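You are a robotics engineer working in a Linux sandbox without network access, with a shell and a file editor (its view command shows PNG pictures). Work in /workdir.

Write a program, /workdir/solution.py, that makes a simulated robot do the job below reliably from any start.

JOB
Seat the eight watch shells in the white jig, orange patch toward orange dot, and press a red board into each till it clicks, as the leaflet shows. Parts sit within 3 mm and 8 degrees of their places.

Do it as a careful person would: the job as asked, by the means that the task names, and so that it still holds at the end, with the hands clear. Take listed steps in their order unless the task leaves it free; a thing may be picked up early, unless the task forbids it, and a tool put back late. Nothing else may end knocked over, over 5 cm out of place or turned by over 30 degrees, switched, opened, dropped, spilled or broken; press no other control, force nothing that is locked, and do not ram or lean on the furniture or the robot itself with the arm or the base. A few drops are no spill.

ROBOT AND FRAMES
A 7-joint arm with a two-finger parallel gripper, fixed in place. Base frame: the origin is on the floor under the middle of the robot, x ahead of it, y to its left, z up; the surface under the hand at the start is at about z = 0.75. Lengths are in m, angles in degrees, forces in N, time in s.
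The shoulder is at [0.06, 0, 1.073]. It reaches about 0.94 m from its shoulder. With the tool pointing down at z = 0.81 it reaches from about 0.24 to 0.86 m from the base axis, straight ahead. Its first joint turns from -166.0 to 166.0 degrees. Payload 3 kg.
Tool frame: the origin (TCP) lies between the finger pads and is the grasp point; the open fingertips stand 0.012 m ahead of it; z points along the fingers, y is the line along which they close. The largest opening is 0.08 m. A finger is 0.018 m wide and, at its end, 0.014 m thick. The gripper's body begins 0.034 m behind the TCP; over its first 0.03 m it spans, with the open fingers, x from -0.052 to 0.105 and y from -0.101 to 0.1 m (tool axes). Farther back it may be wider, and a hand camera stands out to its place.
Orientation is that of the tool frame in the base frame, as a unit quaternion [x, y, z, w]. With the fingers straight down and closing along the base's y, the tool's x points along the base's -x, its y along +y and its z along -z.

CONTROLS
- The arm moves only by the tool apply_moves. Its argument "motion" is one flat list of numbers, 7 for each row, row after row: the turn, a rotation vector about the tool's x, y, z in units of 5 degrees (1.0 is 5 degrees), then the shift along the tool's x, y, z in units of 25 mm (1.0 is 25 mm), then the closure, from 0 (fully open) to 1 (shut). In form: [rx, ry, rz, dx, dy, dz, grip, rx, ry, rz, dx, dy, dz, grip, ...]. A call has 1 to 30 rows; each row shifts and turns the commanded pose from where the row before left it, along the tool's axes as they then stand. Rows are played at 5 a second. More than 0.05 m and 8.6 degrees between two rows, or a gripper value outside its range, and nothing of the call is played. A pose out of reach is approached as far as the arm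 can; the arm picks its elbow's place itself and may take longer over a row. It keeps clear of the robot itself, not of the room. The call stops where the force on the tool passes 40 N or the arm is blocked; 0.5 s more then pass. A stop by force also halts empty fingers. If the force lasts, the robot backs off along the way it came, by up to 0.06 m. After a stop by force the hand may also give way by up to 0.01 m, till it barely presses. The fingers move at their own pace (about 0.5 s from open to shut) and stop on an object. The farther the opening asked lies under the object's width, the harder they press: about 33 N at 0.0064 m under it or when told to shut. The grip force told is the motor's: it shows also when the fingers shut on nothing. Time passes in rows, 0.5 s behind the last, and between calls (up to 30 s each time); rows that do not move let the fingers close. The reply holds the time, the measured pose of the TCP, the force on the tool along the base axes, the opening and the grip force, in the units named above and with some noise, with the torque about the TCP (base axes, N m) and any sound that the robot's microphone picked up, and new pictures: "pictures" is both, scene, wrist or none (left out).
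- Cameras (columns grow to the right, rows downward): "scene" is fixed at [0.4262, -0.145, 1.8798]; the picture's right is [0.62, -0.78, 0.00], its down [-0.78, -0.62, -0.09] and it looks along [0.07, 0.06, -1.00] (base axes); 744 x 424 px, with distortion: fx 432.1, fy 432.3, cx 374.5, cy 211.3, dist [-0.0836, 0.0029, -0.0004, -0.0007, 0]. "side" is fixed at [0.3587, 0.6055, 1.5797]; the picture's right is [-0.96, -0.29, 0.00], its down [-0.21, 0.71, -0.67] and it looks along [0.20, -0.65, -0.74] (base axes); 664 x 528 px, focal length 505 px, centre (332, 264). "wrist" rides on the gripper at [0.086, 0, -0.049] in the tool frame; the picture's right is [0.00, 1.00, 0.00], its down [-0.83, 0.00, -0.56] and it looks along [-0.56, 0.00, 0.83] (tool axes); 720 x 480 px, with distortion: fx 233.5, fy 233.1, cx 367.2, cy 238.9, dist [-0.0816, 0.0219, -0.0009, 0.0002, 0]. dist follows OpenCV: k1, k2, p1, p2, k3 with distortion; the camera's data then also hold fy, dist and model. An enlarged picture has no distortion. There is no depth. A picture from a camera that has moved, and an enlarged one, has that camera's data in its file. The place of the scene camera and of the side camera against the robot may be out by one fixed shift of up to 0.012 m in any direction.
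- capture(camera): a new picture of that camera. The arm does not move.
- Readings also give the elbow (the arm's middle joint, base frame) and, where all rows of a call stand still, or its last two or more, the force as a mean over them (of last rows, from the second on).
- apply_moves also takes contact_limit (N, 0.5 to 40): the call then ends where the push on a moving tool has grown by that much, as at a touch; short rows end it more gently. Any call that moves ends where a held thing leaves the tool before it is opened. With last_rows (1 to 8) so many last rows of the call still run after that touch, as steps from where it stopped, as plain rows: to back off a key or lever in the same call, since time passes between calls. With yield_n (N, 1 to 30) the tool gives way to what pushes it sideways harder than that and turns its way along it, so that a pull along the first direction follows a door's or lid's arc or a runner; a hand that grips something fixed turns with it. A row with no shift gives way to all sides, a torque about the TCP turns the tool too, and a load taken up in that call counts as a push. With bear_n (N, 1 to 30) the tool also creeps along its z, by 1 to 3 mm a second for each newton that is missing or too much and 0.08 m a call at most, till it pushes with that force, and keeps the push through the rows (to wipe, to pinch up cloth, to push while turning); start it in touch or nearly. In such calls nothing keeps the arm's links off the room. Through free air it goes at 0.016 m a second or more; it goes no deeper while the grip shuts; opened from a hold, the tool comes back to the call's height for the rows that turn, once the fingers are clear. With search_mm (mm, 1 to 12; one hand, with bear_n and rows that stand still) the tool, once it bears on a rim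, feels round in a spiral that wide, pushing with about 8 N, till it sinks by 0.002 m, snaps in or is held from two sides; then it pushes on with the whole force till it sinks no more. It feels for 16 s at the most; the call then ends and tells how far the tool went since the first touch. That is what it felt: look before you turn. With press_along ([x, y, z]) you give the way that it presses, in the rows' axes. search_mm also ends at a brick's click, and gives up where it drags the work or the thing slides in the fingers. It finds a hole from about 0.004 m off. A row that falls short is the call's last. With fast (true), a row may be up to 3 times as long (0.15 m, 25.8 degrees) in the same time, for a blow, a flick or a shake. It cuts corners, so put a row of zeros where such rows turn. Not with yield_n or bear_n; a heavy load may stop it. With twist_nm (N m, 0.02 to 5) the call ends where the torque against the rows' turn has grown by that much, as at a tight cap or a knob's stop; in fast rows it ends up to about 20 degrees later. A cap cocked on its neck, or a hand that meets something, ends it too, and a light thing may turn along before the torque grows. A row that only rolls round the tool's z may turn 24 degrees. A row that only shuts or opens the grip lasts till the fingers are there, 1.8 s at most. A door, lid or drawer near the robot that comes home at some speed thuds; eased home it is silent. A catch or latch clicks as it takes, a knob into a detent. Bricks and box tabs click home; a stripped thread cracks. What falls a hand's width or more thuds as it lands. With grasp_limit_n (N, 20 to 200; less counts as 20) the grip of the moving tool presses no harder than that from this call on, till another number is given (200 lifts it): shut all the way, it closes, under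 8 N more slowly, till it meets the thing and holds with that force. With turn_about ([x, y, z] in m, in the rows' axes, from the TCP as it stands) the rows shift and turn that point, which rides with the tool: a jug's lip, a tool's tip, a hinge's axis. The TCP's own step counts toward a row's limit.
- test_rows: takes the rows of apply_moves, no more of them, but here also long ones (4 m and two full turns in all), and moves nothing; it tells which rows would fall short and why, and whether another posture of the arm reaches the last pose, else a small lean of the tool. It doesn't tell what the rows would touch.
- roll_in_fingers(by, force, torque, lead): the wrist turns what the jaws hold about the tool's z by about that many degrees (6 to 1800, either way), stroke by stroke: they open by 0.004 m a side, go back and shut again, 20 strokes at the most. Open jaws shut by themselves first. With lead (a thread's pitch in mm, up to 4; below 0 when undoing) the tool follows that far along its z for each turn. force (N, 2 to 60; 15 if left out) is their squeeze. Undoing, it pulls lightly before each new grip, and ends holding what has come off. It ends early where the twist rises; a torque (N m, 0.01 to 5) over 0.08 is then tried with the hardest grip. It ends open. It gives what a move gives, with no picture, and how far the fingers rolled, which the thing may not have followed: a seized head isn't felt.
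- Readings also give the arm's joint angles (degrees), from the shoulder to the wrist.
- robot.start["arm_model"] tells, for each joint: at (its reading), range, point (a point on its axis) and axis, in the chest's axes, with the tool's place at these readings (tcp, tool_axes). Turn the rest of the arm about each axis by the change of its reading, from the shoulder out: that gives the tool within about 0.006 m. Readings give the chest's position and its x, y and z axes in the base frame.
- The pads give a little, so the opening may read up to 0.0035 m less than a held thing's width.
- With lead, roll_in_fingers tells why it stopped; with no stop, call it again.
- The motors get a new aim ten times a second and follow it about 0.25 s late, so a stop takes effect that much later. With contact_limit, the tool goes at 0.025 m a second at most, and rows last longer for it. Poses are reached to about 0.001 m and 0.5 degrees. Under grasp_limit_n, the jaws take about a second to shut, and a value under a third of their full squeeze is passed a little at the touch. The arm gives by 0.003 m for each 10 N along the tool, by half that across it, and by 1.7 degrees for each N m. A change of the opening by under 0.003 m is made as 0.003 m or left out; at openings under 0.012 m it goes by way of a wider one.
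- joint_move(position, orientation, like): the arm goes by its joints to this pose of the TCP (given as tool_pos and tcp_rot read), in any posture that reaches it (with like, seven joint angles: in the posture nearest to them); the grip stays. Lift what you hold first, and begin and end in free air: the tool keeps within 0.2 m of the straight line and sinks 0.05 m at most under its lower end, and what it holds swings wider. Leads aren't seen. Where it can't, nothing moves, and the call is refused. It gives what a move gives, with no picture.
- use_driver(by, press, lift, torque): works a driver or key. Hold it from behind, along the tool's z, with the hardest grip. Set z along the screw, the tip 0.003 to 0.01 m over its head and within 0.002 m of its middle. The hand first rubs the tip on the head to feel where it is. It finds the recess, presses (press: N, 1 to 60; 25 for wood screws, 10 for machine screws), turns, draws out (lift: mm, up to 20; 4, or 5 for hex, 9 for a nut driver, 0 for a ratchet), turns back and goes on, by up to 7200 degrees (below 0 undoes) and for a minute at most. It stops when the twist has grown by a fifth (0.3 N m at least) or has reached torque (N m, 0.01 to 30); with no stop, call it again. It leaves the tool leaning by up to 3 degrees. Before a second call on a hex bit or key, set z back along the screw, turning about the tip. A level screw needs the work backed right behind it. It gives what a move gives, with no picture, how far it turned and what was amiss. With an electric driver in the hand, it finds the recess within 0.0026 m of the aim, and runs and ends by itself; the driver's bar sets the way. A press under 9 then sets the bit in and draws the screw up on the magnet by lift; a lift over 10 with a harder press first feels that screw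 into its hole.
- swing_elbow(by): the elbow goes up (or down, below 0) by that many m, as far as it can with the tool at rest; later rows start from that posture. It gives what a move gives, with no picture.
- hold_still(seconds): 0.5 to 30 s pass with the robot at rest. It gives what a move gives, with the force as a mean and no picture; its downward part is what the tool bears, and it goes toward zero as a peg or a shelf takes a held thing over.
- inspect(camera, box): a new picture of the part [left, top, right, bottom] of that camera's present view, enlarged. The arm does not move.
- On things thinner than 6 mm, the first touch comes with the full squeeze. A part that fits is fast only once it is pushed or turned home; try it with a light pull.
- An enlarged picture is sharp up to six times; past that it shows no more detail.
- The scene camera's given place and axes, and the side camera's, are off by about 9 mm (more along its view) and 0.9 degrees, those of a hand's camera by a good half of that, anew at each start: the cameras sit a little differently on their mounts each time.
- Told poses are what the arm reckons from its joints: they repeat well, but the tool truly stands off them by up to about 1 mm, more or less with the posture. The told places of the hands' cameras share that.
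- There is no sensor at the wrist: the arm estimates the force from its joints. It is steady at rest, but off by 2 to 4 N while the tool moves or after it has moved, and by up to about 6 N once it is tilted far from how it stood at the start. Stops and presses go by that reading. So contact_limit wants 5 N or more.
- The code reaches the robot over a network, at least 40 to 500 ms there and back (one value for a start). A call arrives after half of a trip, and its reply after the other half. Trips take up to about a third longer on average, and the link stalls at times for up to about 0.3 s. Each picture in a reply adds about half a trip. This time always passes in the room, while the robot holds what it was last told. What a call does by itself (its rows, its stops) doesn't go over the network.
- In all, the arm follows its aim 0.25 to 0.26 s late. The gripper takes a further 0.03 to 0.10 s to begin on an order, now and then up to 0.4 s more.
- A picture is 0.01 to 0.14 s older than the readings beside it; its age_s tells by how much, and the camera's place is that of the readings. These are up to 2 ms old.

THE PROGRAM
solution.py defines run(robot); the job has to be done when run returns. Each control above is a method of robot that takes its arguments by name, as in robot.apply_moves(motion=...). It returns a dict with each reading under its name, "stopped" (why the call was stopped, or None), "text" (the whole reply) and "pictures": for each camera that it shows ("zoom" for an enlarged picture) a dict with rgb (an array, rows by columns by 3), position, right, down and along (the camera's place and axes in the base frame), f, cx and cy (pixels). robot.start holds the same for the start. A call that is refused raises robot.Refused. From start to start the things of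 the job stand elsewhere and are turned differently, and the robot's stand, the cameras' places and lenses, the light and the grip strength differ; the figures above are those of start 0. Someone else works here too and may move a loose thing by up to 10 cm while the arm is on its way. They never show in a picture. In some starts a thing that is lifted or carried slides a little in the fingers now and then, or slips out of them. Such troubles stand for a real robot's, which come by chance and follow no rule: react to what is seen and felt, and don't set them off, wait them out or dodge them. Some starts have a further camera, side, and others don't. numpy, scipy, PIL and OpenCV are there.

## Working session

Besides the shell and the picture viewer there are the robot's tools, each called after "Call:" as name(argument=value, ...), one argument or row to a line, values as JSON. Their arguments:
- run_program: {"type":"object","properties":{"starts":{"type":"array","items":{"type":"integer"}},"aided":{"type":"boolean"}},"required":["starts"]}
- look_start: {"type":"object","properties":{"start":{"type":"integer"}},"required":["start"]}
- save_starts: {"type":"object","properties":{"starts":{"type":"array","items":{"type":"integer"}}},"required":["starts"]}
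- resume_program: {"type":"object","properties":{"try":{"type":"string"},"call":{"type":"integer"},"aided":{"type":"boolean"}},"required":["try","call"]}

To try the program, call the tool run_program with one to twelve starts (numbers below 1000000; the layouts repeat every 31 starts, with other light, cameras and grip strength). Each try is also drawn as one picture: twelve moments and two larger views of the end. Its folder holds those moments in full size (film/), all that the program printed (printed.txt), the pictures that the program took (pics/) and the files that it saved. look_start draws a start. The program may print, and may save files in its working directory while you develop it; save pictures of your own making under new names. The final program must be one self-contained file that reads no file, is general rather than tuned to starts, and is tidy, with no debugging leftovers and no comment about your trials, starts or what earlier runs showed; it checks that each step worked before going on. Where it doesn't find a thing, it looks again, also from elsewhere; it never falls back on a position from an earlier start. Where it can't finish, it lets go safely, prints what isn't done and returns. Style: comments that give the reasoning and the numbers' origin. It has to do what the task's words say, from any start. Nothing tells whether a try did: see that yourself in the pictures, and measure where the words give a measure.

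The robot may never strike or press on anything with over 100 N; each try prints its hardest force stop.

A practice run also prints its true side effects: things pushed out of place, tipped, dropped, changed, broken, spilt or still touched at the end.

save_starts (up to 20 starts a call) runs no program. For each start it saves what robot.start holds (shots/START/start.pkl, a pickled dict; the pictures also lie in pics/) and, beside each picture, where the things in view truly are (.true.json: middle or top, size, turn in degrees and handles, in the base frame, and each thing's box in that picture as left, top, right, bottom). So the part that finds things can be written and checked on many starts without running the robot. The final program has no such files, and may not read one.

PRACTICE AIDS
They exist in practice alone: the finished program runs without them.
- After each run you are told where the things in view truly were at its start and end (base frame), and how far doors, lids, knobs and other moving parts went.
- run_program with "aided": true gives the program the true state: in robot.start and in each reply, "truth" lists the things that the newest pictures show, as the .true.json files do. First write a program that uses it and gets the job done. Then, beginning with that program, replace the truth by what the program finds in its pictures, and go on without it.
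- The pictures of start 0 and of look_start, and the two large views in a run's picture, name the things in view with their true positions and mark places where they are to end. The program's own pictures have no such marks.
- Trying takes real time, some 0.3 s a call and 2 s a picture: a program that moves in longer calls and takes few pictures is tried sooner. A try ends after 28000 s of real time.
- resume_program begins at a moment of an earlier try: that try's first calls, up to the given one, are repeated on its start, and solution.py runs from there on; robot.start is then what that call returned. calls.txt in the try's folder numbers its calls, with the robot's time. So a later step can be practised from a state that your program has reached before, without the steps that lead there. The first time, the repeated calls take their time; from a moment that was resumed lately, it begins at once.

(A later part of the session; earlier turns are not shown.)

```bash
cd /workdir && cat src/b_arm.py
```

```text
# ---------------------------------------------------------------- the arm

SHOULDER = np.array([0.06, 0.0, 1.073])
DOWN = spin("y", 180)  # The fingers point down and the camera is on the side of -x.
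FULL_OPENING = 0.08
TIP = 0.012            # From the TCP to the fingertips.
GRIP_FORCE = 20        # The least there is.
TOUCH_FORCE = 9        # Well over the force reading's error of 4 N.


def ramp(values):
    return np.maximum(values, 0)


def wrapped(degrees):
    return (degrees + 180) % 360 - 180


def posture(tools):
    """With the elbow up: the wrist's room to spare, outward or down to 60 mm over the table, and
    about its three joint angles, the last one from the middle of its range. The lengths are
    those of robot.start["arm_model"]."""
    upper_arm, forearm_length, kink, offset, hand = 0.3266, 0.3928, np.radians(12.1), 0.088, 0.207
    x, y, z = (tools[..., :3, i] for i in range(3))
    knuckle = tools[..., :3, 3] - hand * z - SHOULDER
    aside = ahead = unit(np.cross(z, np.cross(UP, knuckle)))
    for _ in range(4):  # The forearm's line and the wrist's place depend on each other.
        wrist = knuckle - offset * aside
        span, out = norm(wrist, axis=-1), unit(wrist * (1, 1, 0))
        cosine = (span ** 2 + forearm_length ** 2 - upper_arm ** 2) / (2 * span * forearm_length)
        slope = (np.arcsin(wrist[..., 2] / span) - np.arccos(np.clip(cosine, -1, 1)) - kink)[..., None]
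        forearm = out * np.cos(slope) + UP * np.sin(slope)
        # A nearly straight wrist could roll any way; it is taken to stay as it usually is.
        aside = unit(forearm - dot(forearm, z)[..., None] * z
                     + ramp(0.3 - dot(forearm, ahead))[..., None] * ahead)
    twist = np.degrees(np.arctan2(dot(aside, y), -dot(aside, x)))
    spare = np.minimum(upper_arm + forearm_length - span, SHOULDER[2] + wrist[..., 2] - TABLE_Z - 0.06)
    return spare, angle(aside, ahead), 90 - angle(forearm, ahead), wrapped(twist + 45)


def strain(tools):
    """How awkward these poses are for the arm. It is infinite out of reach and near the joints'
    ends: a bend of -33 degrees and a twist of 164, which is less certain with a straight wrist."""
    spare, roll, bend, twist = posture(tools)
    twist = abs(twist) + 1.5 * ramp(20 - bend)
    cost = 1500 * ramp(0.025 - spare) + ramp(22 - bend) + 0.3 * ramp(roll - 45) + 2 * ramp(twist - 140)
    return np.where((spare > 0.002) & (bend > -20) & (roll < 100) & (twist < 161), cost, np.inf)


def handy(tool):
    """A pose to look from, drawn toward the shoulder and turned as far as the arm needs."""
    inward = unit((SHOULDER - tool[:3, 3]) * (1, 1, 0))
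    pulls, turns = np.array(list(product(np.arange(0, 0.3, 0.01), range(-40, 41, 10)))).T
    tools = pose(spin("z", turns)[:, :3, :3] @ tool[:3, :3], tool[:3, 3] + np.outer(pulls, inward))
    return tools[np.argmin(strain(tools) + 300 * pulls + abs(turns))]


def lean_and_yaw(tool):
    """A tool's turn as a lean (rotation vector) that follows a turn about the vertical."""
    lean = unit(np.cross(-UP, tool[:3, 2])) * np.radians(angle(-UP, tool[:3, 2]))
    return lean, heading(-Rotation.from_rotvec(-lean).apply(tool[:3, 0]))


def line(a, b, step, least=1):
    """Poses on the straight way from a to b, each within a row's limits of the one before."""
    (lean_a, yaw_a), (lean_b, yaw_b) = lean_and_yaw(a), lean_and_yaw(b)
    turn = wrapped(yaw_b - yaw_a)
    turning = abs(turn) + np.degrees(norm(lean_b - lean_a))
    count = int(np.ceil(max(least, apart(a, b)[0] / step, turning / 8)))
    parts = np.arange(1, count + 1) / count
    leans = Rotation.from_rotvec(lean_a + np.outer(parts, lean_b - lean_a)).as_matrix()
    places = a[:3, 3] + np.outer(parts, b[:3, 3] - a[:3, 3])
    return list(pose(leans, places) @ spin("z", yaw_a + parts * turn) @ DOWN)


def twist_evenly(route):
    """The route with the tool so turned that the last joint goes evenly from its first angle
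    to its final one, and so never through the gap in its range."""
    twists = posture(route)[3]
    return route @ spin("z", np.linspace(twists[0], twists[-1], len(route)) - twists)


def finger_points(opening):
    """The fingers are 18 mm wide and 14 thick at the tips; behind the TCP they slant outward."""
    one = np.vstack([lattice(np.linspace(-9, 9, 7), np.linspace(0, 14 + 0.45 * ramp(-z), 6), [z])
                     for z in (12, 8, 4, 0, -6, -12, -20, -28)]) + (0, opening / 2, 0)
    return np.vstack([one, one * (1, -1, 1)])


HAND_POINTS = np.vstack([
    lattice(np.linspace(-21, 21, 8), np.linspace(-102, 102, 35), [-32]),    # Underside, 2 mm spare.
    lattice((-27, 27), np.linspace(-104, 104, 27), [-44]),
    lattice((-34, 0, 34), np.linspace(-104, 104, 15), (-60, -100)),
    lattice([-54], np.linspace(-104, 104, 15), (-60, -100)),                # Cable.
    lattice(np.linspace(68, 107, 7), np.linspace(-17, 17, 6), (-34, -66)),  # Camera.
    lattice((-65, 0, 65), (-65, 0, 65), (-120, -200, -290))])               # Wrist.


def hand_points(opening):
    return np.vstack([HAND_POINTS, finger_points(opening)])


def tool_by_joints(model, angles):
    """The tool's pose at these joint angles, in the chest's axes."""
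    turns = np.radians(np.subtract(angles, model["at"]))[:, None] * model["axis"]
    turns, points = Rotation.from_rotvec(turns), np.array(model["point"], float)
    return np.linalg.multi_dot([*pose(turns.as_matrix(), points - turns.apply(points)),
                                pose(np.transpose(model["tool_axes"]), model["tcp"])])


class Arm:
    """Moves, grip and wrist camera, in calibrated poses of the base frame."""

    def __init__(self, robot):
        self.robot = robot
        self.offsets = np.zeros(7)   # What the joints' readings lack.
        self.correction = np.eye(4)  # How the camera sits off its told place on the hand.
        self.read(robot.start)
        self.aim = self.tool  # Rows go on from the commanded pose, so it is kept track of.
        self.closure = 1 - self.opening / FULL_OPENING
        self.clicked = False  # Whether a click has been heard since this was last cleared.
        self.first_picture = robot.start["pictures"]["wrist"]
        self.mount = inv(self.tool) @ View(self.first_picture).told

    def tool_error(self, reading, offsets):
        """What leads from the tool's told pose to its true one, with these offsets of the joints."""
        model, angles = self.robot.start["arm_model"], np.array(reading["joint angles"])
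        return inv(tool_by_joints(model, angles)) @ tool_by_joints(model, angles + offsets)

    def camera_error(self, tool_error, correction):
        return inv(self.mount) @ tool_error @ self.mount @ correction

    def read(self, reading):
        self.reading, self.error = reading, self.tool_error(reading, self.offsets)
        told = pose(Rotation.from_quat(reading["tcp_rot"]).as_matrix(), reading["tool_pos"])
        self.tool = told @ self.error

    @property
    def opening(self):
        return self.reading["gripper_width"]

    @property
    def holding(self):
        return self.closure == 1 and self.opening > 1.5 * MM

    def follow(self, poses, pressing=False, **options):
        """Play rows through these poses; tells whether they ran to their end."""
        for first in range(0, len(poses), 30):
            batch, motion = poses[first:first + 30], []
            for a, b in zip([self.aim] + batch, batch):
                step = self.error @ inv(a) @ b @ inv(self.error)  # Rows are in the told axes.
                motion += [*Rotation.from_matrix(step[:3, :3]).as_rotvec(degrees=True) / 5,
                           *step[:3, 3] / 0.025, np.clip(self.closure, 0, 1)]
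            told_aim = batch[-1] @ inv(self.error)
            self.read(self.robot.apply_moves(motion=[float(v) for v in motion], **options))
            self.clicked |= any(word in str(self.reading.get("heard")) for word in ("snap", "click"))
            self.aim = told_aim @ self.error
            if self.reading["stopped"] or "out of reach" in self.reading["text"]:
                self.aim = self.tool
                return False
            if not pressing:
                # The tool scatters by 0.3 mm round its aim, so one reading only counts for a
                # half; a larger gap is no scatter.
                gap = inv(self.aim) @ self.tool
                weight = 1 if norm(gap[:3, 3]) > 1.5 * MM else 1 / 2
                self.aim = self.aim @ nudge(
                    weight * np.r_[Rotation.from_matrix(gap[:3, :3]).as_rotvec(), gap[:3, 3]])
        return True

    def run_through(self, corners, step=0.035):
        """Go through free air from pose to pose. The still row at the end steadies pictures."""
        goal = corners[-1]
        for _ in range(3):
            rows = [row for a, b in zip([self.aim, *corners], corners) for row in line(a, b, step)]
            if not self.follow(rows + [goal]):
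                raise Trouble(self.reading["stopped"] or "the way leads out of reach")
            distance, turn = apart(self.tool, goal)
            if distance < 1.5 * MM and turn < 1.5:
                return
            corners = [goal]
        raise Trouble("the arm doesn't get to its place")

    def move(self, goal, step=0.012):
        self.run_through([goal], step)

    def settle(self, goal):
        """Come down to a pose, anew until the tool's scatter sideways happens to be small."""
        for _ in range(5):
            self.run_through([shift(z=2.5 * MM) @ goal, goal], 4 * MM)
            if norm((self.tool - goal)[:2, 3]) < 0.35 * MM:
                break

    def feel(self, goal, step=2 * MM, force=TOUCH_FORCE):
        """Go slowly until a touch; gives the way that was left."""
        self.follow(line(self.aim, goal, step), pressing=True, contact_limit=force)
        return apart(self.tool, goal)[0]

    def bear(self, touch, force):
        """Press down from the pose of first touch, until there is a click or that force."""
        self.move(shift(z=5 * MM) @ touch)
        idle = self.reading["ft_force"][2]
        for depth in np.arange(2, 20, 1.5) * MM:  # The arm gives by 1 mm for 2 to 4 N.
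            free = self.follow(line(self.aim, shift(z=-depth) @ touch, 1.6 * MM), pressing=True)
            if self.clicked or not free or self.reading["ft_force"][2] - idle > force:
                break

    def ease(self, force, turn, length):
        """Push what is held with a steady force and turn it slowly, until it has gone that far
        or stays put. A wedged part only creeps, by 0.2 mm and 0.6 degrees a second."""
        start, shut, turned, trail = self.tool, self.opening, 0.0, []
        while self.holding and len(trail) < 150:
            # The part lags behind the tool by 1 mm for 6 N.
            left = length + norm(self.reading["ft_force"]) / 6 * MM - apart(self.tool, start)[0]
            if left < 0:
                break
            if self.opening < shut + 0.6 * MM:  # A part that lags in its turn prises the jaws open.
                turned = min(turned + 1.5, norm(turn))
            lack = (force + self.reading["ft_force"]) / 4 * MM  # Arm and pads give 1 mm for 4 N.
            goal = pose(Rotation.from_rotvec(turned * unit(turn), degrees=True).as_matrix() @ start[:3, :3],
                        self.aim[:3, 3] + unit(lack) * min(norm(lack), left + MM, 2.5 * MM))
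            self.follow(line(self.aim, goal, MM, least=5), pressing=True)
            trail.append(np.r_[self.tool[:3, 3] / MM, turned])
            if len(trail) > 8 and norm(trail[-1] - trail[-9]) < 0.6:
                break
        self.follow(line(self.aim, self.tool, 2 * MM), pressing=True)

    def open(self, opening, force=GRIP_FORCE):
        self.closure = 1 - opening / FULL_OPENING
        self.follow([self.aim] * 3, pressing=True, grasp_limit_n=force)

    def route(self, goal):
        """The straight way from here to a pose, with poses enough for the last joint's turn."""
        twist = abs(posture(goal)[3] - posture(self.aim)[3])
        return np.array([self.aim] + line(self.aim, goal, 0.025, twist / 6))

    def raise_elbow(self):
        """The arm leaves its elbow wherever a turn has put it, but `posture` counts on it up."""
        if abs(self.reading["joint angles"][2]) > 20:
            self.read(self.robot.swing_elbow(by=0.3))
            self.aim = self.tool

    def unwind(self, goal):
        """Go by the joints to a pose near the start's height, in the usual posture."""
        like = [float(heading(goal[:3, 3] - SHOULDER)), -10, 0, 130, 0, 60, 0]
        self.read(self.robot.joint_move(
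            position=goal[:3, 3].tolist(), like=like,
            orientation=Rotation.from_matrix(goal[:3, :3]).as_quat().tolist()))
        self.aim = self.tool

    def picture(self):
        picture = self.robot.capture(camera="wrist")["pictures"]["wrist"]
        return View(picture, self.camera_error(self.error, self.correction))

    def close_up(self, point, radius):
        """An enlarged picture of what lies within `radius` of a point."""
        view = View(self.first_picture)
        view.pose = self.tool @ self.mount @ self.correction
        # Pictures are 3 by 2, and a box under 120 x 80 pixels gains no detail.
        half = np.clip(radius * view.scale(point), 40, view.size[1] / 2) * np.array([1.5, 1])
        middle = np.clip(view.project(point), half, view.size - half)
        box = [int(v) for v in (*(middle - half), *(middle + half))]
        picture = self.robot.inspect(camera="wrist", box=box)["pictures"]["zoom"]
        view = View(picture, self.camera_error(self.error, self.correction))
        for finger in np.split(finger_points(self.opening), 2):
            for piece in finger[finger[:, 2] >= 0], finger[finger[:, 2] <= 0]:
                outline = cv2.convexHull(view.project(carry(self.tool, piece)).astype(np.int32))
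                cv2.fillConvexPoly(view.fingers, outline, 1)
        return view
```

```bash
cd /workdir && cat src/c_place.py
```

```text
# ---------------------------------------------------------------- the jig

# The jig's frame lies on its plate amid the nests; x points away from the dots, and y away
# from the robot. The nests are listed as they are filled: the far row first.
PLATE, NEST_FLOOR = 12 * MM, 4 * MM  # Heights over the table and over the plate.
NESTS = [shift(x * MM, y * MM, NEST_FLOOR) for y in (35, -35) for x in (-105, -35, 35, 105)]
DOTS = np.array([nest[:3, 3] - (29 * MM, 0, NEST_FLOOR) for nest in NESTS])
DOT_SIZE = 6.4 * MM


def spot_jig(view):
    """The rough pose of the jig in a picture, or None. Any two orange spots 70 mm apart are
    tried as neighbours in a row; the white plate and the dark round it settle which they are."""
    pale = np.float32(colours(view.rgb)["pale"])
    # Blur pales a dot that is only 5 pixels wide, but it stays warmer than the white round it.
    r, _, b = np.moveaxis(cv2.GaussianBlur(view.rgb, (0, 0), 1) + 20, -1, 0)
    glow = cv2.morphologyEx(np.maximum(r / b, 0.9), cv2.MORPH_TOPHAT, np.ones((13, 13)))
    pixels = peaks(glow * (cv2.blur(pale, (13, 13)) > 0.9), 10, 0.15, 50)
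    plate = lattice(np.linspace(-142, 142, 20), (-75, -64, 0, 64), [0])
    beyond = lattice((-172, -160, 160, 172), (-70, -50, -30, 30, 50, 70), [0])
    best, least = None, 14  # Out of 18: eight dots, and ten for the plate.
    for error in (0, -0.012, 0.012):  # The camera may be off along its view, which changes all sizes.
        view.pose = view.told @ shift(z=error)
        spots = [view.on_plane([pixel], TABLE_Z + PLATE)[0] for pixel in pixels]
        pairs = [(a, b) for a, b in permutations(spots, 2) if abs(norm(b - a) - 0.07) < 0.005]
        for (a, b), first in product(pairs, DOTS):
            frame = shift(*a) @ spin("z", heading(b - a)) @ shift(*-first)
            gaps = norm(carry(frame, DOTS)[:, None] - spots, axis=2).min(axis=1)
            inner, outer = (sample(pale, view.project(carry(frame, points))[None])
                            for points in (plate, beyond))
            score = np.sum(ramp(1 - (gaps / 0.015) ** 2)) + 10 * (inner.mean() - outer.mean())
            if score > least:
                best, least = frame, score
    return best


def measure_dots(view, jig, within=16):
    """Each dot that is seen whole within so many mm of its place: its number and middle pixel."""
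    grid = np.dstack(np.meshgrid(*[np.arange(-within, within, 0.25) * MM] * 2, [0.0]))
    eye, found = (inv(jig) @ view.pose)[:3, 3], []
    for number, place in enumerate(DOTS):
        points = carry(jig, place + grid)
        # Seen flatly from +x, a dot lies partly behind its nest.
        if eye[0] - place[0] > 0.6 * eye[2] or not view.shows(points).all():
            continue
        r, g, b = np.moveaxis(sample(view.rgb, view.project(points)), -1, 0)
        glow = np.where(g > b, r - b, 0)
        glow -= np.median(glow)
        for blob in blobs(glow > max(0.5 * glow.max(), 20), 200):
            patch = points[blob[:, 1], blob[:, 0]]
            short, long = 4 * np.sqrt(np.linalg.eigvalsh(np.cov(patch[:, :2].T)))
            # A camera that is 20 mm off changes the size by up to a fifth.
            if short > 0.9 * long and abs(long / DOT_SIZE - 1) < 0.25:
                found.append((number, view.project(patch.mean(axis=0))))
    return found


def dot_misses(view, jig, dots):
    """How far (mm, across the line of sight) measured dots lie from where they should."""
    places = carry(jig, DOTS)
    return np.ravel([(view.project(places[number]) - pixel) / view.scale(places[number]) / MM
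                     for number, pixel in dots])


def calibrate(arm, views, readings, jig):
    """The camera's correction, the joints' offsets and the jig's pose that agree best with the
    dots in all views. Offsets that nearly cancel at the TCP can still lean the camera by 0.7
    degrees, which is more than the fits allow."""
    # From opposite sides, the camera's error shifts the dots by twice its size.
    sights = [(view, measure_dots(view, jig, within=30)) for view in views]

    def unpack(x):  # The first joint's offset is part of the jig's pose, the last one's of the camera's.
        return (nudge(np.r_[np.radians(x[:3]), x[3:6] * MM]), np.r_[0, x[10:], 0],
                jig @ shift(*x[6:9] * MM) @ spin("z", x[9]))

    def misses(x):
        correction, offsets, frame = unpack(x)
        for view, reading in zip(views, readings):
            view.pose = view.told @ arm.camera_error(arm.tool_error(reading, offsets), correction)
        # Where the views tell little, the fit leans on the table's told height and on small
        # offsets: 0.1 degrees, or 1 mm at the arm's length, counts like a dot that is 0.3 mm off.
        return np.concatenate([dot_misses(view, frame, dots) for view, dots in sights]
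                              + [x * 0.01, offsets * 3, [(frame[2, 3] - PLATE - TABLE_Z) / MM]])

    fit = least_squares(misses, np.zeros(15), loss="soft_l1", f_scale=0.3)
    if sum(len(dots) >= 2 for _, dots in sights) < 5 or np.median(abs(fit.fun)) > 0.4:
        raise Trouble("the camera can't be calibrated on the dots")
    return unpack(fit.x)


SKIRT = BOARD.edges[BOARD.edges[:, 9] == OUTLINE, :3] * MM  # Points round a board's outline.


def inside_floors(points):
    """How far points in the jig's frame lie within the outline of a nest's floor. The floors
    are 45.6 x 39.6 mm, so the gaps between them are 1.2 mm narrower than a board."""
    x, y = abs(abs(abs(points[..., 0]) - 0.07) - 0.035), abs(abs(points[..., 1]) - 0.035)
    return np.minimum(22.8 * MM - x, 19.8 * MM - y)


def ways_out(frame, caught):
    """Ways to free a board that is wedged under a nest's floor, the likeliest first; none if
    it lies free. Each is a list of strokes: force, turn (rotation vector) and length. An edge
    at the floor's height may lie on it or under a guide; that shows when it is `caught` in a lift."""
    skirt, motor = carry(frame, SKIRT), carry(frame, [BOARD.motor])[0]
    if not np.any((inside_floors(skirt) > -0.5 * MM) & (caught | (skirt[:, 2] < 2.5 * MM))):
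        return []
    push, lift = 18, 10 * UP  # About what the pads hold without creeping.
    line_up = -wrapped(4 * heading(frame[:3, 0])) / 4
    lined_up, ways = levelled(frame) @ spin("z", line_up), []

    # Where there is room close by, it is pushed and turned into that.
    moves, turns = lattice(range(-8, 9), range(-8, 9), [0]), np.arange(-20, 21, 2)
    goals = (pose(place=moves)[:, None] @ levelled(frame) @ spin("z", turns)).reshape(-1, 4, 4)
    goals = goals[inside_floors(carry(goals, SKIRT)).max(axis=1) < -1.5 * MM]
    if len(goals):
        goal = goals[np.argmin(norm(carry(goals, SKIRT) - skirt, axis=(1, 2)))]
        move = (goal - levelled(frame))[:3] @ (*BOARD.grip_at, 1)
        turn = wrapped(heading(goal[:3, 0]) - heading(frame[:3, 0]))
        ways.append([(push * unit((goal - frame)[:3, 3]), turn * UP, norm(move))])

    # In a gap it is lined up and pushed toward its lower side, so that the higher one comes
    # out. That side is tipped up, to 26 degrees for the guides' sake, and leads the way out.
    across = max(np.eye(3)[:2], key=lambda axis: sum(
        inside_floors(carry(lined_up, SKIRT) + side * axis).max() for side in (-5 * MM, 5 * MM)))
    low = across * np.copysign(1, across @ frame[:3, 2])
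    ways.append([(push * low * (tilt(frame) < 5), line_up * UP, 0.02),
                 (lift, ramp(26 - tilt(frame)) * np.cross(UP, low), 0.02),
                 ((lift - push * low) / 2, 0 * UP, 0.006)])

    # A motor on a floor tilts the board by 5.7 degrees, unless its own edge is caught under
    # that floor. Then nothing helps but to slide the motor off, lengthwise.
    if inside_floors(motor) > -3 * MM and tilt(frame) < 4.6:
        moves = np.outer(np.arange(-60, 61) * MM, lined_up[:3, 0])
        move = min(moves[inside_floors(motor + moves) < -9 * MM], key=norm)
        ways.insert(0, [(push * unit(move), line_up * UP, norm(move))])
    return ways


# ---------------------------------------------------------------- the table

FINGER_ROW = 300  # The open fingers fill the wrist picture from here down.


@dataclass(eq=False)
class Part:
    kind: Kind
    pose: np.ndarray
    nest: int = None  # Where it sits; None while it is loose.
    clicked: bool = False

    @property
    def place(self):
        return self.pose[:3, 3]

    @property
    def body(self):
        return carry(self.pose, self.kind.body)

    @property
    def fallen(self):
        return tilt(self.pose) > 40  # Boards that lean on a rest or a nest have 35 at most.


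class Terrain:
    """The heights of jig, tray, mat and leaflet, on a 1 mm grid in the jig's frame."""
    MIDDLE = np.array([800, 600])
    RESTS = lattice((-102, -34, 34, 102), (-47, 47), [12])  # The white blocks on the mat.

    def __init__(self, jig, views=()):
        self.jig, self.table = jig, jig[2, 3] - PLATE
        self.heights = np.full(2 * self.MIDDLE[::-1], self.table, np.float32)
        self.block(jig, 3, -5.5, 300, 160, 0)
        self.block(jig, 3, -5.5, 344, 24, -5)  # Tabs and bolts.
        for nest in NESTS:
            self.block(jig @ nest, 0, 0, 45, 39, 0)
            for x, y in product((-1, 1), repeat=2):  # Corner guides.
                self.block(jig @ nest, 18.2 * x, 18.2 * y, 8.5, 2.5, 3.5)
                self.block(jig @ nest, 21.2 * x, 15 * y, 2.5, 9, 3.5)
        self.blue, self.leaflet, feet = [], None, []
        for view in views:
            masks = colours(cv2.GaussianBlur(view.rgb, (0, 0), 0.7))
            self.add_blue_things(view, masks)
            feet += self.pale_feet(view, masks)
        if feet:
            self.add_leaflet(feet)

    def cells(self, points):
        cells = np.round(carry(inv(self.jig), points)[..., :2] / MM).astype(np.int32) + self.MIDDLE
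        return np.clip(cells, 0, 2 * self.MIDDLE - 1).astype(np.int32)

    def under(self, points, heights=None):
        cells = self.cells(points)
        return (self.heights if heights is None else heights)[cells[..., 1], cells[..., 0]]

    def block(self, frame, x, y, length, width, top):
        """Add a box, given in mm in a level frame."""
        corners = carry(frame, lattice((x - length / 2, x + length / 2),
                                       (y - width / 2, y + width / 2), [top]))[[0, 1, 3, 2]]
        layer = cv2.fillConvexPoly(np.zeros_like(self.heights), self.cells(corners), corners[0, 2])
        np.maximum(self.heights, layer, out=self.heights)

    def add_blue_things(self, view, masks):
        """Tray and mat are both 280 x 200 mm; the mat is told by its rests."""
        for blob in blobs(masks["blue"][:FINGER_ROW + 20], 3000):
            outline = cv2.convexHull(blob.astype(np.int32))[:, 0]
            for top in (4, 25):  # The outline is the mat's top or the tray's rim.
                flat = view.on_plane(outline, self.table + top * MM)[:, :2]
                middle, sides, turn = cv2.minAreaRect(np.float32(flat))
                frame = shift(*middle, self.table) @ spin("z", turn + 90 * (sides[1] > sides[0]))
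                rests = carry(frame, np.vstack([self.RESTS + (0, y * MM, 0) for y in (-16, 0, 16)]))
                is_mat = sample(np.float32(masks["pale"]), view.project(rests)[None]).mean() > 0.6
                if (is_mat != (top == 4) or np.any(abs(np.sort(sides) - (0.2, 0.28)) > 0.015)
                        or any(apart(frame, other)[0] < 0.15 for other in self.blue)):
                    continue
                self.blue.append(frame)
                self.block(frame, 0, 0, 280, 200, 4)
                if is_mat:
                    for x, y, z in self.RESTS / MM:
                        self.block(frame, x, y, 14, 44, z)
                else:
                    for side in (-1, 1):
                        self.block(frame, 133 * side, 0, 16, 202, 25)
                        self.block(frame, 0, 93 * side, 282, 16, 25)

    def pale_feet(self, view, masks):
        """The front corners of each wide, pale thing behind the jig."""
        pixels = np.argwhere(masks["pale"][:FINGER_ROW])[:, ::-1]
        local = carry(inv(self.jig), view.on_plane(pixels, self.table))
        behind = np.zeros(masks["pale"].shape, bool)
        # The jig ends 76 mm behind its middle, the table 400 behind and 600 beside it.
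        behind[pixels[:, 1], pixels[:, 0]] = (abs(local[:, 1] - 0.22) < 0.125) & (abs(local[:, 0]) < 0.5)
        for blob in blobs(behind, 1000):
            points = carry(inv(self.jig), view.on_plane(blob, self.table))
            # A part that touches it in the picture stands out from its straight front edge.
            front = points[np.unique(blob[:, 0], return_index=True)[1]]
            slope, offset = siegelslopes(front[:, 1], front[:, 0])
            points = points[points[:, 1] > offset + slope * points[:, 0] - 3 * MM]
            yield carry(self.jig, [points[np.argmax(points @ (side, -2, 0))] for side in (-1, 1)])

    def add_leaflet(self, feet):
        """The leaflet's foot is 420 mm long, and it rises by 265 mm over 146. A battery beside it
        can make it seem longer, so the foot that is nearest that length is taken."""
        errors = [abs(norm(right - left) / MM - 420) for left, right in feet]
        if min(errors) < 60:
            left, right = feet[np.argmin(errors)]
            frame = shift(*(left + right) / 2) @ spin("z", heading(right - left))
            for y in range(0, 160, 4):
                self.block(frame, 0, y, 430 + min(errors), 4, min(8 + y * 265 / 146, 270))
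            self.leaflet = carry(frame, np.vstack([lattice((-215, 215), [0], [0]),
                                                   lattice((215, -215), [146], [265])]))

    def with_parts(self, parts):
        heights = self.heights.copy()
        brush = lattice((-1, 0, 1), (-1, 0, 1), [0])
        for part in parts:
            points = (part.body[:, None] + brush).reshape(-1, 3)
            cells = self.cells(points)
            np.maximum.at(heights, (cells[:, 1], cells[:, 0]), points[:, 2])
        return heights

    def table_mask(self, view):
        """Where a picture shows the table and what lies on it, less the leaflet and its drawings."""
        mask = np.zeros(view.rgb.shape[:2], np.float32)
        table = blobs(colours(view.rgb)["table"][:FINGER_ROW], 3000)
        if table:
            cv2.fillConvexPoly(mask, cv2.convexHull(np.vstack(table).astype(np.int32)), 1)
        if self.leaflet is not None:
            rim = np.linspace(self.leaflet, np.roll(self.leaflet, -1, axis=0), 12, axis=1)
            cv2.fillPoly(mask, [view.project(rim.reshape(-1, 3)).astype(np.int32)], 0)
        return mask

    def sightings(self, view):
        """What might be parts, as rank, kind and place. They are sought in a top view with 2 mm
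        cells: a board is a red patch, a shell a grey one that is dark about 17 mm from its middle.
        One that stands on edge is just a grey patch where the ground should be bare. Each rank
        also takes in pieces of what the ranks before it find."""
        across = (np.arange(-half, half, 2) * MM for half in self.MIDDLE)
        local = np.dstack(np.meshgrid(*across, [6 * MM - PLATE]))
        grid = carry(self.jig, local)
        pixels = view.project(grid)
        allowed = ((sample(self.table_mask(view), pixels) > 0.5) & view.shows(grid)
                   & (angle(view.pose[:3, 3] - grid, UP) < 52))
        top = sample(cv2.GaussianBlur(view.rgb, (0, 0), 0.6), pixels)
        masks, brightness = colours(top), top.max(axis=2)
        dark = brightness < 0.7 * cv2.morphologyEx(brightness, cv2.MORPH_CLOSE, np.ones((21, 21)))
        ring = np.float32(abs(norm(np.indices((25, 25)) - 12, axis=0) - 8.5) < 0.5)
        wall = cv2.filter2D(cv2.dilate(np.float32(dark), np.ones((3, 3))), -1, ring / ring.sum())
        red, grey = (cv2.GaussianBlur(np.float32(masks[name]), (0, 0), size)
                     for name, size in (("red", 5), ("pale", 3)))
        stray = grey * (cv2.dilate(self.under(grid), np.ones((15, 15))) < self.table + 5 * MM)
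        stray *= np.all(abs(local[..., :2]) < (0.55, 0.21), axis=2)  # The table's edges are grey too.
        # The limits lie between what parts score (over 0.3, 0.6 and 0.8) and other things.
        signs = (BOARD, red, 0.17), (SHELL, grey * wall ** 2, 0.5), (BOARD, stray, 0.7), (SHELL, stray, 0.7)
        found = []
        for rank, (kind, score, least) in enumerate(signs):
            for column, row in peaks(score * allowed, 15, least, 30):
                point = grid[row, column]
                # What lies on the jig seems farther off than it is.
                raised = view.on_plane([pixels[row, column]], point[2] + PLATE + NEST_FLOOR)[0]
                on_jig = np.all(abs(carry(inv(self.jig), [raised])[0, :2]) < (0.145, 0.075))
                found.append((rank, kind, raised if on_jig else point))
        return found

    def crowding(self, points, heights):
        """A cost for how little room these points have sideways; infinite where they touch.
        Heights are known to about 1.5 mm, so that much is let pass."""
        near = points[points[:, 2] < self.table + 0.28]
        ring = carry(spin("z", np.arange(0, 360, 45)), [(MM, 0, 0)])
        for room, cost in ((0, np.inf), (1, 110), (2, 45), (3, 15), (4.5, 5), (7, 2)):
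            if np.any(self.under(near + room * ring, heights) > near[:, 2] + 1.5 * MM):
                return cost
        return 0


# ---------------------------------------------------------------- grips

@dataclass(eq=False)
class Grip:
    tool: np.ndarray  # In the part's frame.
    held: np.ndarray  # The part in the tool's frame, once the jaws have squared it up.
    opening: float
    width: float
    cost: float


def make_grip(kind, square, width, pitch, roll, twist):
    """The grip that is turned so from the square one, or None if the fingers can't take it.
    A pitch (above 0 it lifts the camera) keeps the pads flat on the part; a roll or twist is
    for parts that can't be taken otherwise, and turns them as the jaws shut."""
    back = spin("y", pitch) @ shift(z=-kind.grip_depth)
    tool, squared = square @ spin("z", twist) @ spin("x", roll) @ back, square @ back
    lowest = ramp(kind.grip_at[2] + kind.grip_depth - TIP)
    rise = shift(z=ramp(lowest - carry(squared, finger_points(width))[:, 2].min()))
    tool, squared = rise @ tool, rise @ squared
    x, y, z = carry(inv(tool), kind.handle).T
    between = (abs(x) < 9 * MM) & (z < TIP - MM)
    if not between.any():
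        return None
    bite = TIP - z[between].min()
    opening = 2 * (abs(y[(abs(x) < 10 * MM) & (z < TIP + MM)]).max() + kind.play)
    x, y, z = carry(inv(tool), kind.body).T
    struck = (abs(x) < 10 * MM) & (abs(abs(y) - opening / 2 - 7 * MM) < 8 * MM) & (z < TIP)
    if bite < 4.5 * MM or struck.any() or carry(squared, HAND_POINTS)[:, 2].min() < 3 * MM:
        return None
    cost = (0.4 * abs(pitch - kind.pitch) + 1.2 * ramp(pitch - 26) + 2.5 * ramp(-pitch)
            + 2.5 * abs(roll) + 1.5 * abs(twist) + 20 * (roll != 0 or twist != 0))
    return Grip(tool, inv(squared), opening, width, cost)


def all_grips(kind):
    grips = []
    for (axis, width, cost), side in product(kind.grips, (1, -1)):
        y = side * np.array(axis, float)
        z = unit(y[2] * y - UP)
        square = pose(np.column_stack([np.cross(y, z), y, z]), kind.grip_at)
        for turns in product(range(-18, 52, 6), (-16, -8, 0, 8, 16), (-24, -12, 0, 12, 24)):
            grip = make_grip(kind, square, width, *turns)
            if grip:
                grip.cost += cost
                grips.append(grip)
    return grips


def distinct_holds(grips):
    """The ways in which these grips hold their part, and which of them each one does."""
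    holds, which = np.unique([grip.held.round(6) for grip in grips], axis=0, return_inverse=True)
    return holds, which.ravel()


def resting_pose(load):
    """How a held part is put on level ground: upright, or as nearly so as the hand can lean,
    with the part or the fingertips touching."""
    hand, fingers = (carry(inv(load.pose), points) for points in (HAND_POINTS, finger_points(0)))
    turns = pose([np.eye(3), *(DOWN @ spin("y", np.arange(-30, 67, 3)) @ load.pose)[:, :3, :3]])
    turns[:, 2, 3] = -carry(turns, np.vstack([load.kind.body, fingers]))[..., 2].min(axis=1)
    return min(turns[carry(turns, hand)[..., 2].min(axis=1) > 3 * MM], key=tilt)


def righting_grips(part):
    """The grips on a fallen part, made on a stand-in that lies as it does, and a cost for how
    tilted and how high each would leave it. The hand can turn it by about 75 degrees, so an
    upturned part is first put on its side, unless it topples the right way up from there."""
    kind, grips = part.kind, []
    for (axis, width, _), depth in product(kind.grips, (3, 7, 10, 13)):
        level = unit(np.cross(axis, part.pose[2, :3]))
        lying = pose([level, axis, np.cross(level, axis)])
        lying[2, 3] = -carry(lying, kind.body)[:, 2].min()
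        standin = copy(kind)
        standin.handle, standin.body = carry(lying, kind.handle), carry(lying, kind.body)
        standin.grip_at, standin.grip_depth = standin.handle.mean(axis=0), depth * MM
        standin.grips = [((0, 1, 0), width, 300 + depth)]  # Any upright part goes first.
        for grip in all_grips(standin):
            grip.tool, grip.held = inv(lying) @ grip.tool, grip.held @ lying
            grips.append(grip)
    holds, which = distinct_holds(grips)
    rests = np.array([resting_pose(Part(kind, held)) for held in holds])
    # A degree must count for well over the 2.9 at most that it costs in the grip.
    return grips, (8 * tilt(rests) + 3 * carry(rests, kind.body)[..., 2].min(axis=1) / MM)[which]


def cheapest(costs, further_cost):
    """The index with the least sum of both costs, and that sum. The further cost is slow to
    reckon, so it is asked for only while it can matter."""
    best, least = None, np.inf
    for index in np.argsort(costs):
        if costs[index] >= least:
            break
        total = costs[index] + further_cost(index)
        if total < least:
            best, least = index, total
    return best, least
```

```bash
cd /workdir && sed -n 1,330p src/d_job.py
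```

```text
# ---------------------------------------------------------------- the job

HOVER = 55 * MM   # From this far back the camera sees a part whole, past the fingertips.
LET_GO = 11 * MM  # Opened by this, the fingers clear a nest's floor, 7.6 mm wider than a shell.


class Job:
    def __init__(self, robot):
        self.robot, self.arm = robot, Arm(robot)
        self.grips = {kind: all_grips(kind) for kind in (SHELL, BOARD)}
        self.jig = self.terrain = None
        self.home = self.arm.tool
        self.parts = []           # All that are known, but for the one in the hand.
        self.load = None          # The part in the hand, posed in the tool's frame.
        self.failed_grips = []    # Tool poses that were tried in vain.
        self.stuck = []           # Places of parts that can't be got loose.
        self.surveys = 0
        self.surveyed = False     # Whether the loose parts lie where they were last seen.

    # ------------------------------------------------------------ getting about

    def hand(self):
        """Points on the hand and on what it holds, in the tool's frame."""
        points = hand_points(self.arm.opening)
        return np.vstack([points, self.load.body]) if self.load else points

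    def heights(self, without=None):
        return self.terrain.with_parts([part for part in self.parts if part is not without])

    def travel(self, goal):
        """Go up, across and down to a pose. The way is kept low, so that a part that slips
        falls only a few cm, but over anything loose, which may have been moved."""
        arm, points = self.arm, self.hand()
        heights = cv2.dilate(np.maximum(self.heights(), self.terrain.table + 0.04), np.ones((21, 21)))
        straight = arm.route(goal)
        swell, routes = np.sin(np.linspace(0, np.pi, len(straight)))[:, None], []
        sideways = unit(np.cross(UP, straight[:, :3, 3] - SHOULDER))
        # A bow gets round the leaflet or the robot's base; a lean keeps the wrist bent in a turn.
        for bow, lean in product((0, -0.06, 0.06, -0.14, 0.14), (0, 20)):
            turns = Rotation.from_rotvec(lean * swell * sideways, degrees=True).as_matrix()
            route = twist_evenly(pose(turns @ straight[:, :3, :3],
                                      straight[:, :3, 3] + bow * swell * self.jig[:3, 1]))
            swept = carry(route, points)
            lifts = (self.terrain.under(swept, heights) - swept[..., 2]).max(axis=1) + 0.008
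            route[:, 2, 3] = np.maximum(route[:, 2, 3], (route[:, 2, 3] + lifts).max())
            cost = (300 * abs(bow) + 0.2 * lean + 600 * ramp(lifts.max())
                    + np.minimum(strain(route), 2000).mean())
            routes.append((cost, list(route)))
        route = min(routes, key=lambda entry: entry[0])[1]
        arm.run_through([route[0], *route, route[-1], goal])  # Doubled, corners aren't cut.
        arm.raise_elbow()

    def rise(self, by=0.045):
        self.arm.move(shift(z=by) @ self.arm.tool)

    # ------------------------------------------------------------ looking

    def find_jig(self):
        """Find the jig, first toward the table's middle as the scene camera shows it, and
        calibrate the arm on it."""
        arm = self.arm
        scene = View(self.robot.capture(camera="scene")["pictures"]["scene"])
        table = blobs(colours(scene.rgb)["table"], 3000)
        middle = np.median(scene.on_plane(np.vstack(table)[::20], TABLE_Z), axis=0) if table \
            else arm.tool[:3, 3]
        for turn, reach in ((0, 0.53), (0, 0.44), (25, 0.5), (-25, 0.5), (50, 0.5), (-50, 0.5)):
            goal = (shift(*SHOULDER[:2]) @ spin("z", heading(middle - SHOULDER) + turn)
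                    @ shift(reach, 0, TABLE_Z + 0.24) @ DOWN)
            arm.run_through(twist_evenly(arm.route(goal)))
            jig = spot_jig(arm.picture())
            if jig is not None:
                break
        else:
            raise Trouble("the jig isn't to be seen")
        self.jig, self.terrain = jig, Terrain(jig)
        # Turns about the vertical show the camera's sideways error, leans its error in height,
        # and views from the jig's two ends how the jig is turned.
        views, readings = [], []
        for x, z, yaw, pitch, roll in ((0, 110, 90, 0, 18), (0, 110, 90, 0, -18), (0, 130, 180, 25, 0),
                                       (0, 130, 170, 0, 0), (-120, 80, 90, 0, 0), (70, 80, 90, 0, 0),
                                       (0, 130, 10, 25, 0), (0, 70, 0, 0, 0), (110, 70, 0, 0, 0)):
            turn = spin("z", yaw) @ DOWN @ spin("y", pitch) @ spin("x", roll)
            self.travel(handy(jig @ shift(x * MM, 0, z * MM) @ turn))
            views.append(arm.picture())
            readings.append(arm.reading)
        arm.correction, arm.offsets, self.jig = calibrate(arm, views, readings, jig)
        self.terrain = Terrain(self.jig)
        self.home = handy(self.jig @ shift(0, -0.1, 0.3) @ spin("z", 90) @ DOWN)

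    def look_at(self, kind, point):
        """The pose of a part of this kind near a point, from close by, or None. Glare or a
        battery may hide it, or it may face away, so each further try is from another side."""
        tools = np.concatenate([shift(*point) @ spin("z", np.arange(0, 360, 15)) @ DOWN @ shift(x, 0, -z)
                                for x, z in ((0, 0.12), (0.07, 0.13), (0.15, 0.2))])
        heights, points = self.heights(), self.hand()
        costs = (strain(tools) + 300 * norm(tools[:, :3, 3] - point, axis=1)
                 + 0.05 * angle(tools[:, :3, 0], self.arm.tool[:3, 0]))
        fits, views = [(FAIR_FIT, None)], []
        for enough in (GOOD_FIT, FAIR_FIT, FAIR_FIT, FAIR_FIT):
            index, _ = cheapest(
                costs, lambda i: 20 * self.terrain.crowding(carry(tools[i], points), heights))
            if index is None:
                break
            self.travel(tools[index])
            views.append(self.arm.close_up(point, 0.04))
            fits.append(search(views[-1], kind, point, 0.025))
            if best_fit(fits)[0] > enough:
                break
            costs += 100 * (angle(tools[:, :3, 0], tools[index, :3, 0]) < 80)
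        if best_fit(fits)[0] < GOOD_FIT:
            # A seated shell that a board hides has the outline of an upturned one.
            fits += (fit for fit in fallen_fits(views, kind, point, 0.025)
                     if not self.within_seated_shell(carry(fit[1], kind.body).mean(axis=0)))
        return best_fit(fits)[1]

    def within_seated_shell(self, point):
        return any(norm((point - part.place)[:2]) < 0.016 and point[2] < part.body[:, 2].max()
                   for part in self.parts if part.kind is SHELL and part.nest is not None)

    def survey(self):
        """Map the table from above, and look closely at all that may be a loose part."""
        self.arm.open(FULL_OPENING)
        # The fingers pass over the leaflet's top. Each survey is from somewhat other places.
        aside, back = ((0, 0.1), (0.05, 0.15), (-0.05, 0.06))[self.surveys % 3]
        self.surveys += 1
        views = []
        for x in (0, -0.3, 0.3):
            self.travel(handy(self.jig @ shift(x + aside, -back, 0.36) @ spin("z", 90) @ DOWN))
            views.append(self.arm.picture())
        self.terrain = Terrain(self.jig, views)
        self.parts = [part for part in self.parts if part.nest is not None]
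        # Of several sightings of one thing, that from the nearest camera is kept.
        sightings = sorted(((norm(point - view.pose[:3, 3]), rank, kind, point) for view in views
                            for rank, kind, point in self.terrain.sightings(view)), key=lambda s: s[0])
        waiting = []
        for _, rank, kind, point in sightings:
            if not any(rank == other and norm(point - place) < 0.022 for other, _, place in waiting):
                waiting.append((rank, kind, point))
        while waiting:
            waiting.sort(key=lambda s: (s[0], norm(s[2] - self.arm.tool[:3, 3])))
            rank, kind, point = waiting.pop(0)
            known = any(norm(part.body - point, axis=1).min() < 0.01 if rank
                        else part.kind is BOARD and norm((part.place - point)[:2]) < 0.018
                        for part in self.parts)
            if not known and sum(part.kind is kind for part in self.parts) < len(NESTS):
                self.note(kind, self.look_at(kind, point))
        self.surveyed = True

    def note(self, kind, frame):
        """Enter a part that was seen at this pose, if any; gives its entry."""
        if frame is None:
            return None
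        part = next((part for part in self.parts
                     if part.kind is kind and apart(part.pose, frame)[0] < 0.01), None)
        if part is None:
            part = Part(kind, frame)
            self.parts.append(part)
        if not part.clicked:  # Lifting a board that has clicked would take its shell along.
            part.pose = frame
            part.nest = next((nest for nest in range(len(NESTS)) if self.sits(kind, frame, nest)), None)
        return part

    def sits(self, kind, frame, nest):
        """Whether a part at this pose is down in that nest. The limits are its play there and
        the error of measuring; on a guide or a rim it would be 3.5 mm higher or tilted."""
        local = inv(self.jig @ NESTS[nest] @ shift(z=kind.seat_z)) @ frame
        return (norm(local[:2, 3]) < 2.5 * MM and abs(local[2, 3]) < 1.8 * MM
                and tilt(local) < 3.5 and abs(heading(local[:3, 0])) < 7)

    def seated(self, kind, nest):
        return next((part for part in self.parts if part.kind is kind and part.nest == nest), None)

    def look_again(self, kind, guess, within=0.012):
        """The pose of a part that is in view from where the hand is, or None."""
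        return locate(self.arm.close_up(guess[:3, 3], 0.02 + within), kind, guess, within)

    def look_for(self, kind, guess):
        """The same, but going to look from other sides if need be: low down, as it may have toppled."""
        frame, foot = self.look_again(kind, guess), carry(guess, kind.body)[:, 2].min()
        point = np.r_[guess[:2, 3], min(guess[2, 3], foot + 6 * MM)]
        return self.look_at(kind, point) if frame is None else frame

    def confirm(self, part):
        """Measure a loose part anew; somebody may have moved it."""
        frame = self.look_for(part.kind, part.pose)
        if frame is None or apart(frame, part.pose)[0] > 6 * MM:
            raise Trouble(f"the {part.kind.name} is no longer where it was")
        part.pose = frame

    def check_load(self):
        """Measure how the part lies in the fingers; tells whether it was seen."""
        if not self.arm.holding:
            raise Trouble(f"the {self.load.kind.name} slipped out of the fingers")
        frame = self.look_again(self.load.kind, self.arm.tool @ self.load.pose, 0.015)
        if frame is not None:
            self.load.pose = inv(self.arm.tool) @ frame
        return frame is not None

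    # ------------------------------------------------------------ taking and putting down

    def failures_near(self, tools):
        """A cost for how often about these tool poses have been tried in vain."""
        return 35 * sum((norm(tools[:, :3, 3] - failed[:3, 3], axis=1) < 0.012)
                        & (norm(tools[:, :3, :3] - failed[:3, :3], axis=(1, 2)) < 0.4)
                        for failed in self.failed_grips)

    def best_grip(self, part, later=0, move=(0, 0, 0)):
        """The best grip on a part as it lies, or as it would after a move, and its cost.
        `later` is what each grip will cost once the part is lifted."""
        grips, later = righting_grips(part) if part.fallen else (self.grips[part.kind], later)
        heights = self.heights(without=part)
        tools = shift(*move) @ part.pose @ np.array([grip.tool for grip in grips])
        costs = (np.array([grip.cost for grip in grips]) + later + 0.2 * (180 - tilt(tools))
                 + 0.05 * angle(tools[:, :3, 0], self.arm.tool[:3, 0]) + self.failures_near(tools)
                 + np.maximum(strain(tools), strain(tools @ shift(z=-HOVER))))
        way_in = pose(place=np.outer((0, -0.006, -0.012, -HOVER), UP))
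        index, cost = cheapest(costs, lambda i: self.terrain.crowding(
            carry(tools[i] @ way_in, hand_points(grips[i].opening)).reshape(-1, 3), heights))
        # Lifting it would throw over a part that leans on it, so that one should go first.
        for other in self.parts:
            if other is not part and norm(other.place - part.place) < 0.07:
                gaps = other.body[:, None] - part.body
                over = gaps[norm(gaps[..., :2], axis=2) < 3 * MM, 2]
                cost += 300 * (len(over) > 0 and over.mean() > 0)
        return (None if index is None else grips[index]), cost

    def close_in(self, tool, kind):
        """Come to a pose at a part along the fingers, feeling the last 20 mm of the way."""
        distance, turn = apart(self.arm.tool, tool @ shift(z=-HOVER))
        if distance > 6 * MM or turn > 4:
            self.travel(tool @ shift(z=-HOVER))
        self.arm.move(tool @ shift(z=-0.02))
        if self.arm.feel(tool) > 3 * MM:
            raise Trouble(f"the hand touched something on its way to the {kind.name}")

    def grasp(self, part, later):
        """Look at a part once more from just above it, and shut the fingers on it."""
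        arm, (grip, _) = self.arm, self.best_grip(part, later)
        for _ in range(3):
            if grip is None:
                break
            arm.open(grip.opening)
            self.failed_grips.append(part.pose @ grip.tool)  # Struck off again if it works.
            self.travel(part.pose @ grip.tool @ shift(z=-HOVER))
            self.failed_grips.pop()
            self.confirm(part)
            grip, _ = self.best_grip(part, later)
            if grip and apart(arm.tool, part.pose @ grip.tool)[1] < 15:
                break
        if grip is None:
            raise Trouble(f"no grip reaches the {part.kind.name} at {part.place.round(2)}")
        tool = part.pose @ grip.tool
        self.failed_grips.append(tool)
        if abs(arm.opening - grip.opening) > MM:
            arm.open(grip.opening)
        self.close_in(tool, part.kind)
        arm.open(0)
        if not arm.holding or abs(arm.opening - grip.width) > 3 * MM:
            arm.open(grip.opening)
            raise Trouble(f"the fingers didn't get hold of the {part.kind.name}")
        self.failed_grips.pop()
        self.parts.remove(part)
        self.load = Part(part.kind, grip.held)

    def best_slide(self, board):
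        """The straight move over the table after which a board is easiest to take, or None."""
        terrain, heights = self.terrain, self.heights(without=board)
        spots = carry(self.jig, lattice(range(-480, 481, 15), range(-270, 301, 15), [0]))
        # It may come down from the mat, but not from the jig.
        spots = spots[abs(terrain.under(spots) - terrain.under(board.place[None])) < 5 * MM]
        moves = (spots - board.place) * (1, 1, 0)
        moves = moves[norm(moves, axis=1) < 0.2]
        costs = [500 * norm(move) + terrain.crowding(
            np.linspace(board.body, board.body + move, 21)[2:].reshape(-1, 3), heights) for move in moves]
        index, _ = cheapest(costs, lambda i: self.best_grip(board, move=moves[i])[1])
        return None if index is None else moves[index]

    def slide(self, board):
        """Draw a board that no grip reaches along under the shut fingertips; gives its entry.
        An edge of the tips is enough for that, so the hand may lean any way and reaches farther."""
        arm, terrain, move = self.arm, self.terrain, self.best_slide(board)
        if move is None:
            return board
        touches = carry(board.pose, [*lattice((-9, -2, 6), (-7, 0, 7), [BOARD_TOP / MM]),
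                                     BOARD.motor + (0, 5 * MM, 1.5 * MM)])
        edges = np.concatenate([shift(*touch) @ spin("z", np.arange(0, 360, 10)) @ DOWN @ spin("y", pitch)
                                for touch in touches for pitch in range(12, 49, 6)])
        tools = edges @ shift(9 * MM, 0, -TIP)
        way = pose(place=np.linspace(0, move, 11) - 3 * MM * UP)  # Pressing takes them that low.
        points, with_board, without = hand_points(0), self.heights(), self.heights(without=board)
        # The tips creep ahead of the board by some 5 mm, so they should start at its rear.
        costs = (6000 * (edges[:, :3, 3] - board.place) @ unit(move) + self.failures_near(tools)
                 + strain(way[0] @ tools) + strain(way[-1] @ tools))
        index, _ = cheapest(costs, lambda i: terrain.crowding(carry(tools[i], points), with_board) / 2
                            + terrain.crowding(carry(way @ tools[i], points).reshape(-1, 3), without))
        if index is None:
            return board
        tool = tools[index]
        self.failed_grips.append(tool)  # That only counts if the board stays here.
        arm.open(0)
        self.travel(tool @ shift(z=-HOVER))
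        self.confirm(board)
        self.close_in(shift(z=3 * MM) @ tool, BOARD)
        arm.bear(tool, 7)  # With less, the tool's scatter would lift the tips now and then.
        arm.follow(line(arm.aim, way[-1] @ arm.aim, 4 * MM), pressing=True)
        self.rise(0.03)
        self.parts.remove(board)
        for share in (1, 0.6, 0.2):  # It may have stayed behind.
            frame = self.look_at(BOARD, board.place + share * move)
            if frame is not None:
                return self.note(BOARD, frame)
        raise Trouble("the board isn't where it was slid to")

    def pick(self, parts, later=0):
        """Take the easiest of these parts and lift it. A board that is wedged between the nests
        is eased out, with a new look and a new grip after each try."""
        arm, futile = self.arm, 0
        part = min(parts, key=lambda part: self.best_grip(part, later)[1])
        misses = sum(apart(failed, part.pose)[0] < 0.045 for failed in self.failed_grips)
        flat_board = part.kind is BOARD and not part.fallen
        # At 300 a grip is rolled, twisted, cramped and at the end of the reach, all at once.
        if flat_board and self.best_grip(part)[1] + 100 * misses > 300:
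            part = self.slide(part)
        for tries in range(8):
            self.grasp(part, later)
            ways = ways_out(inv(self.jig) @ part.pose, tries > 0) if flat_board else []
            if ways:
                arm.open(0, force=200)
```

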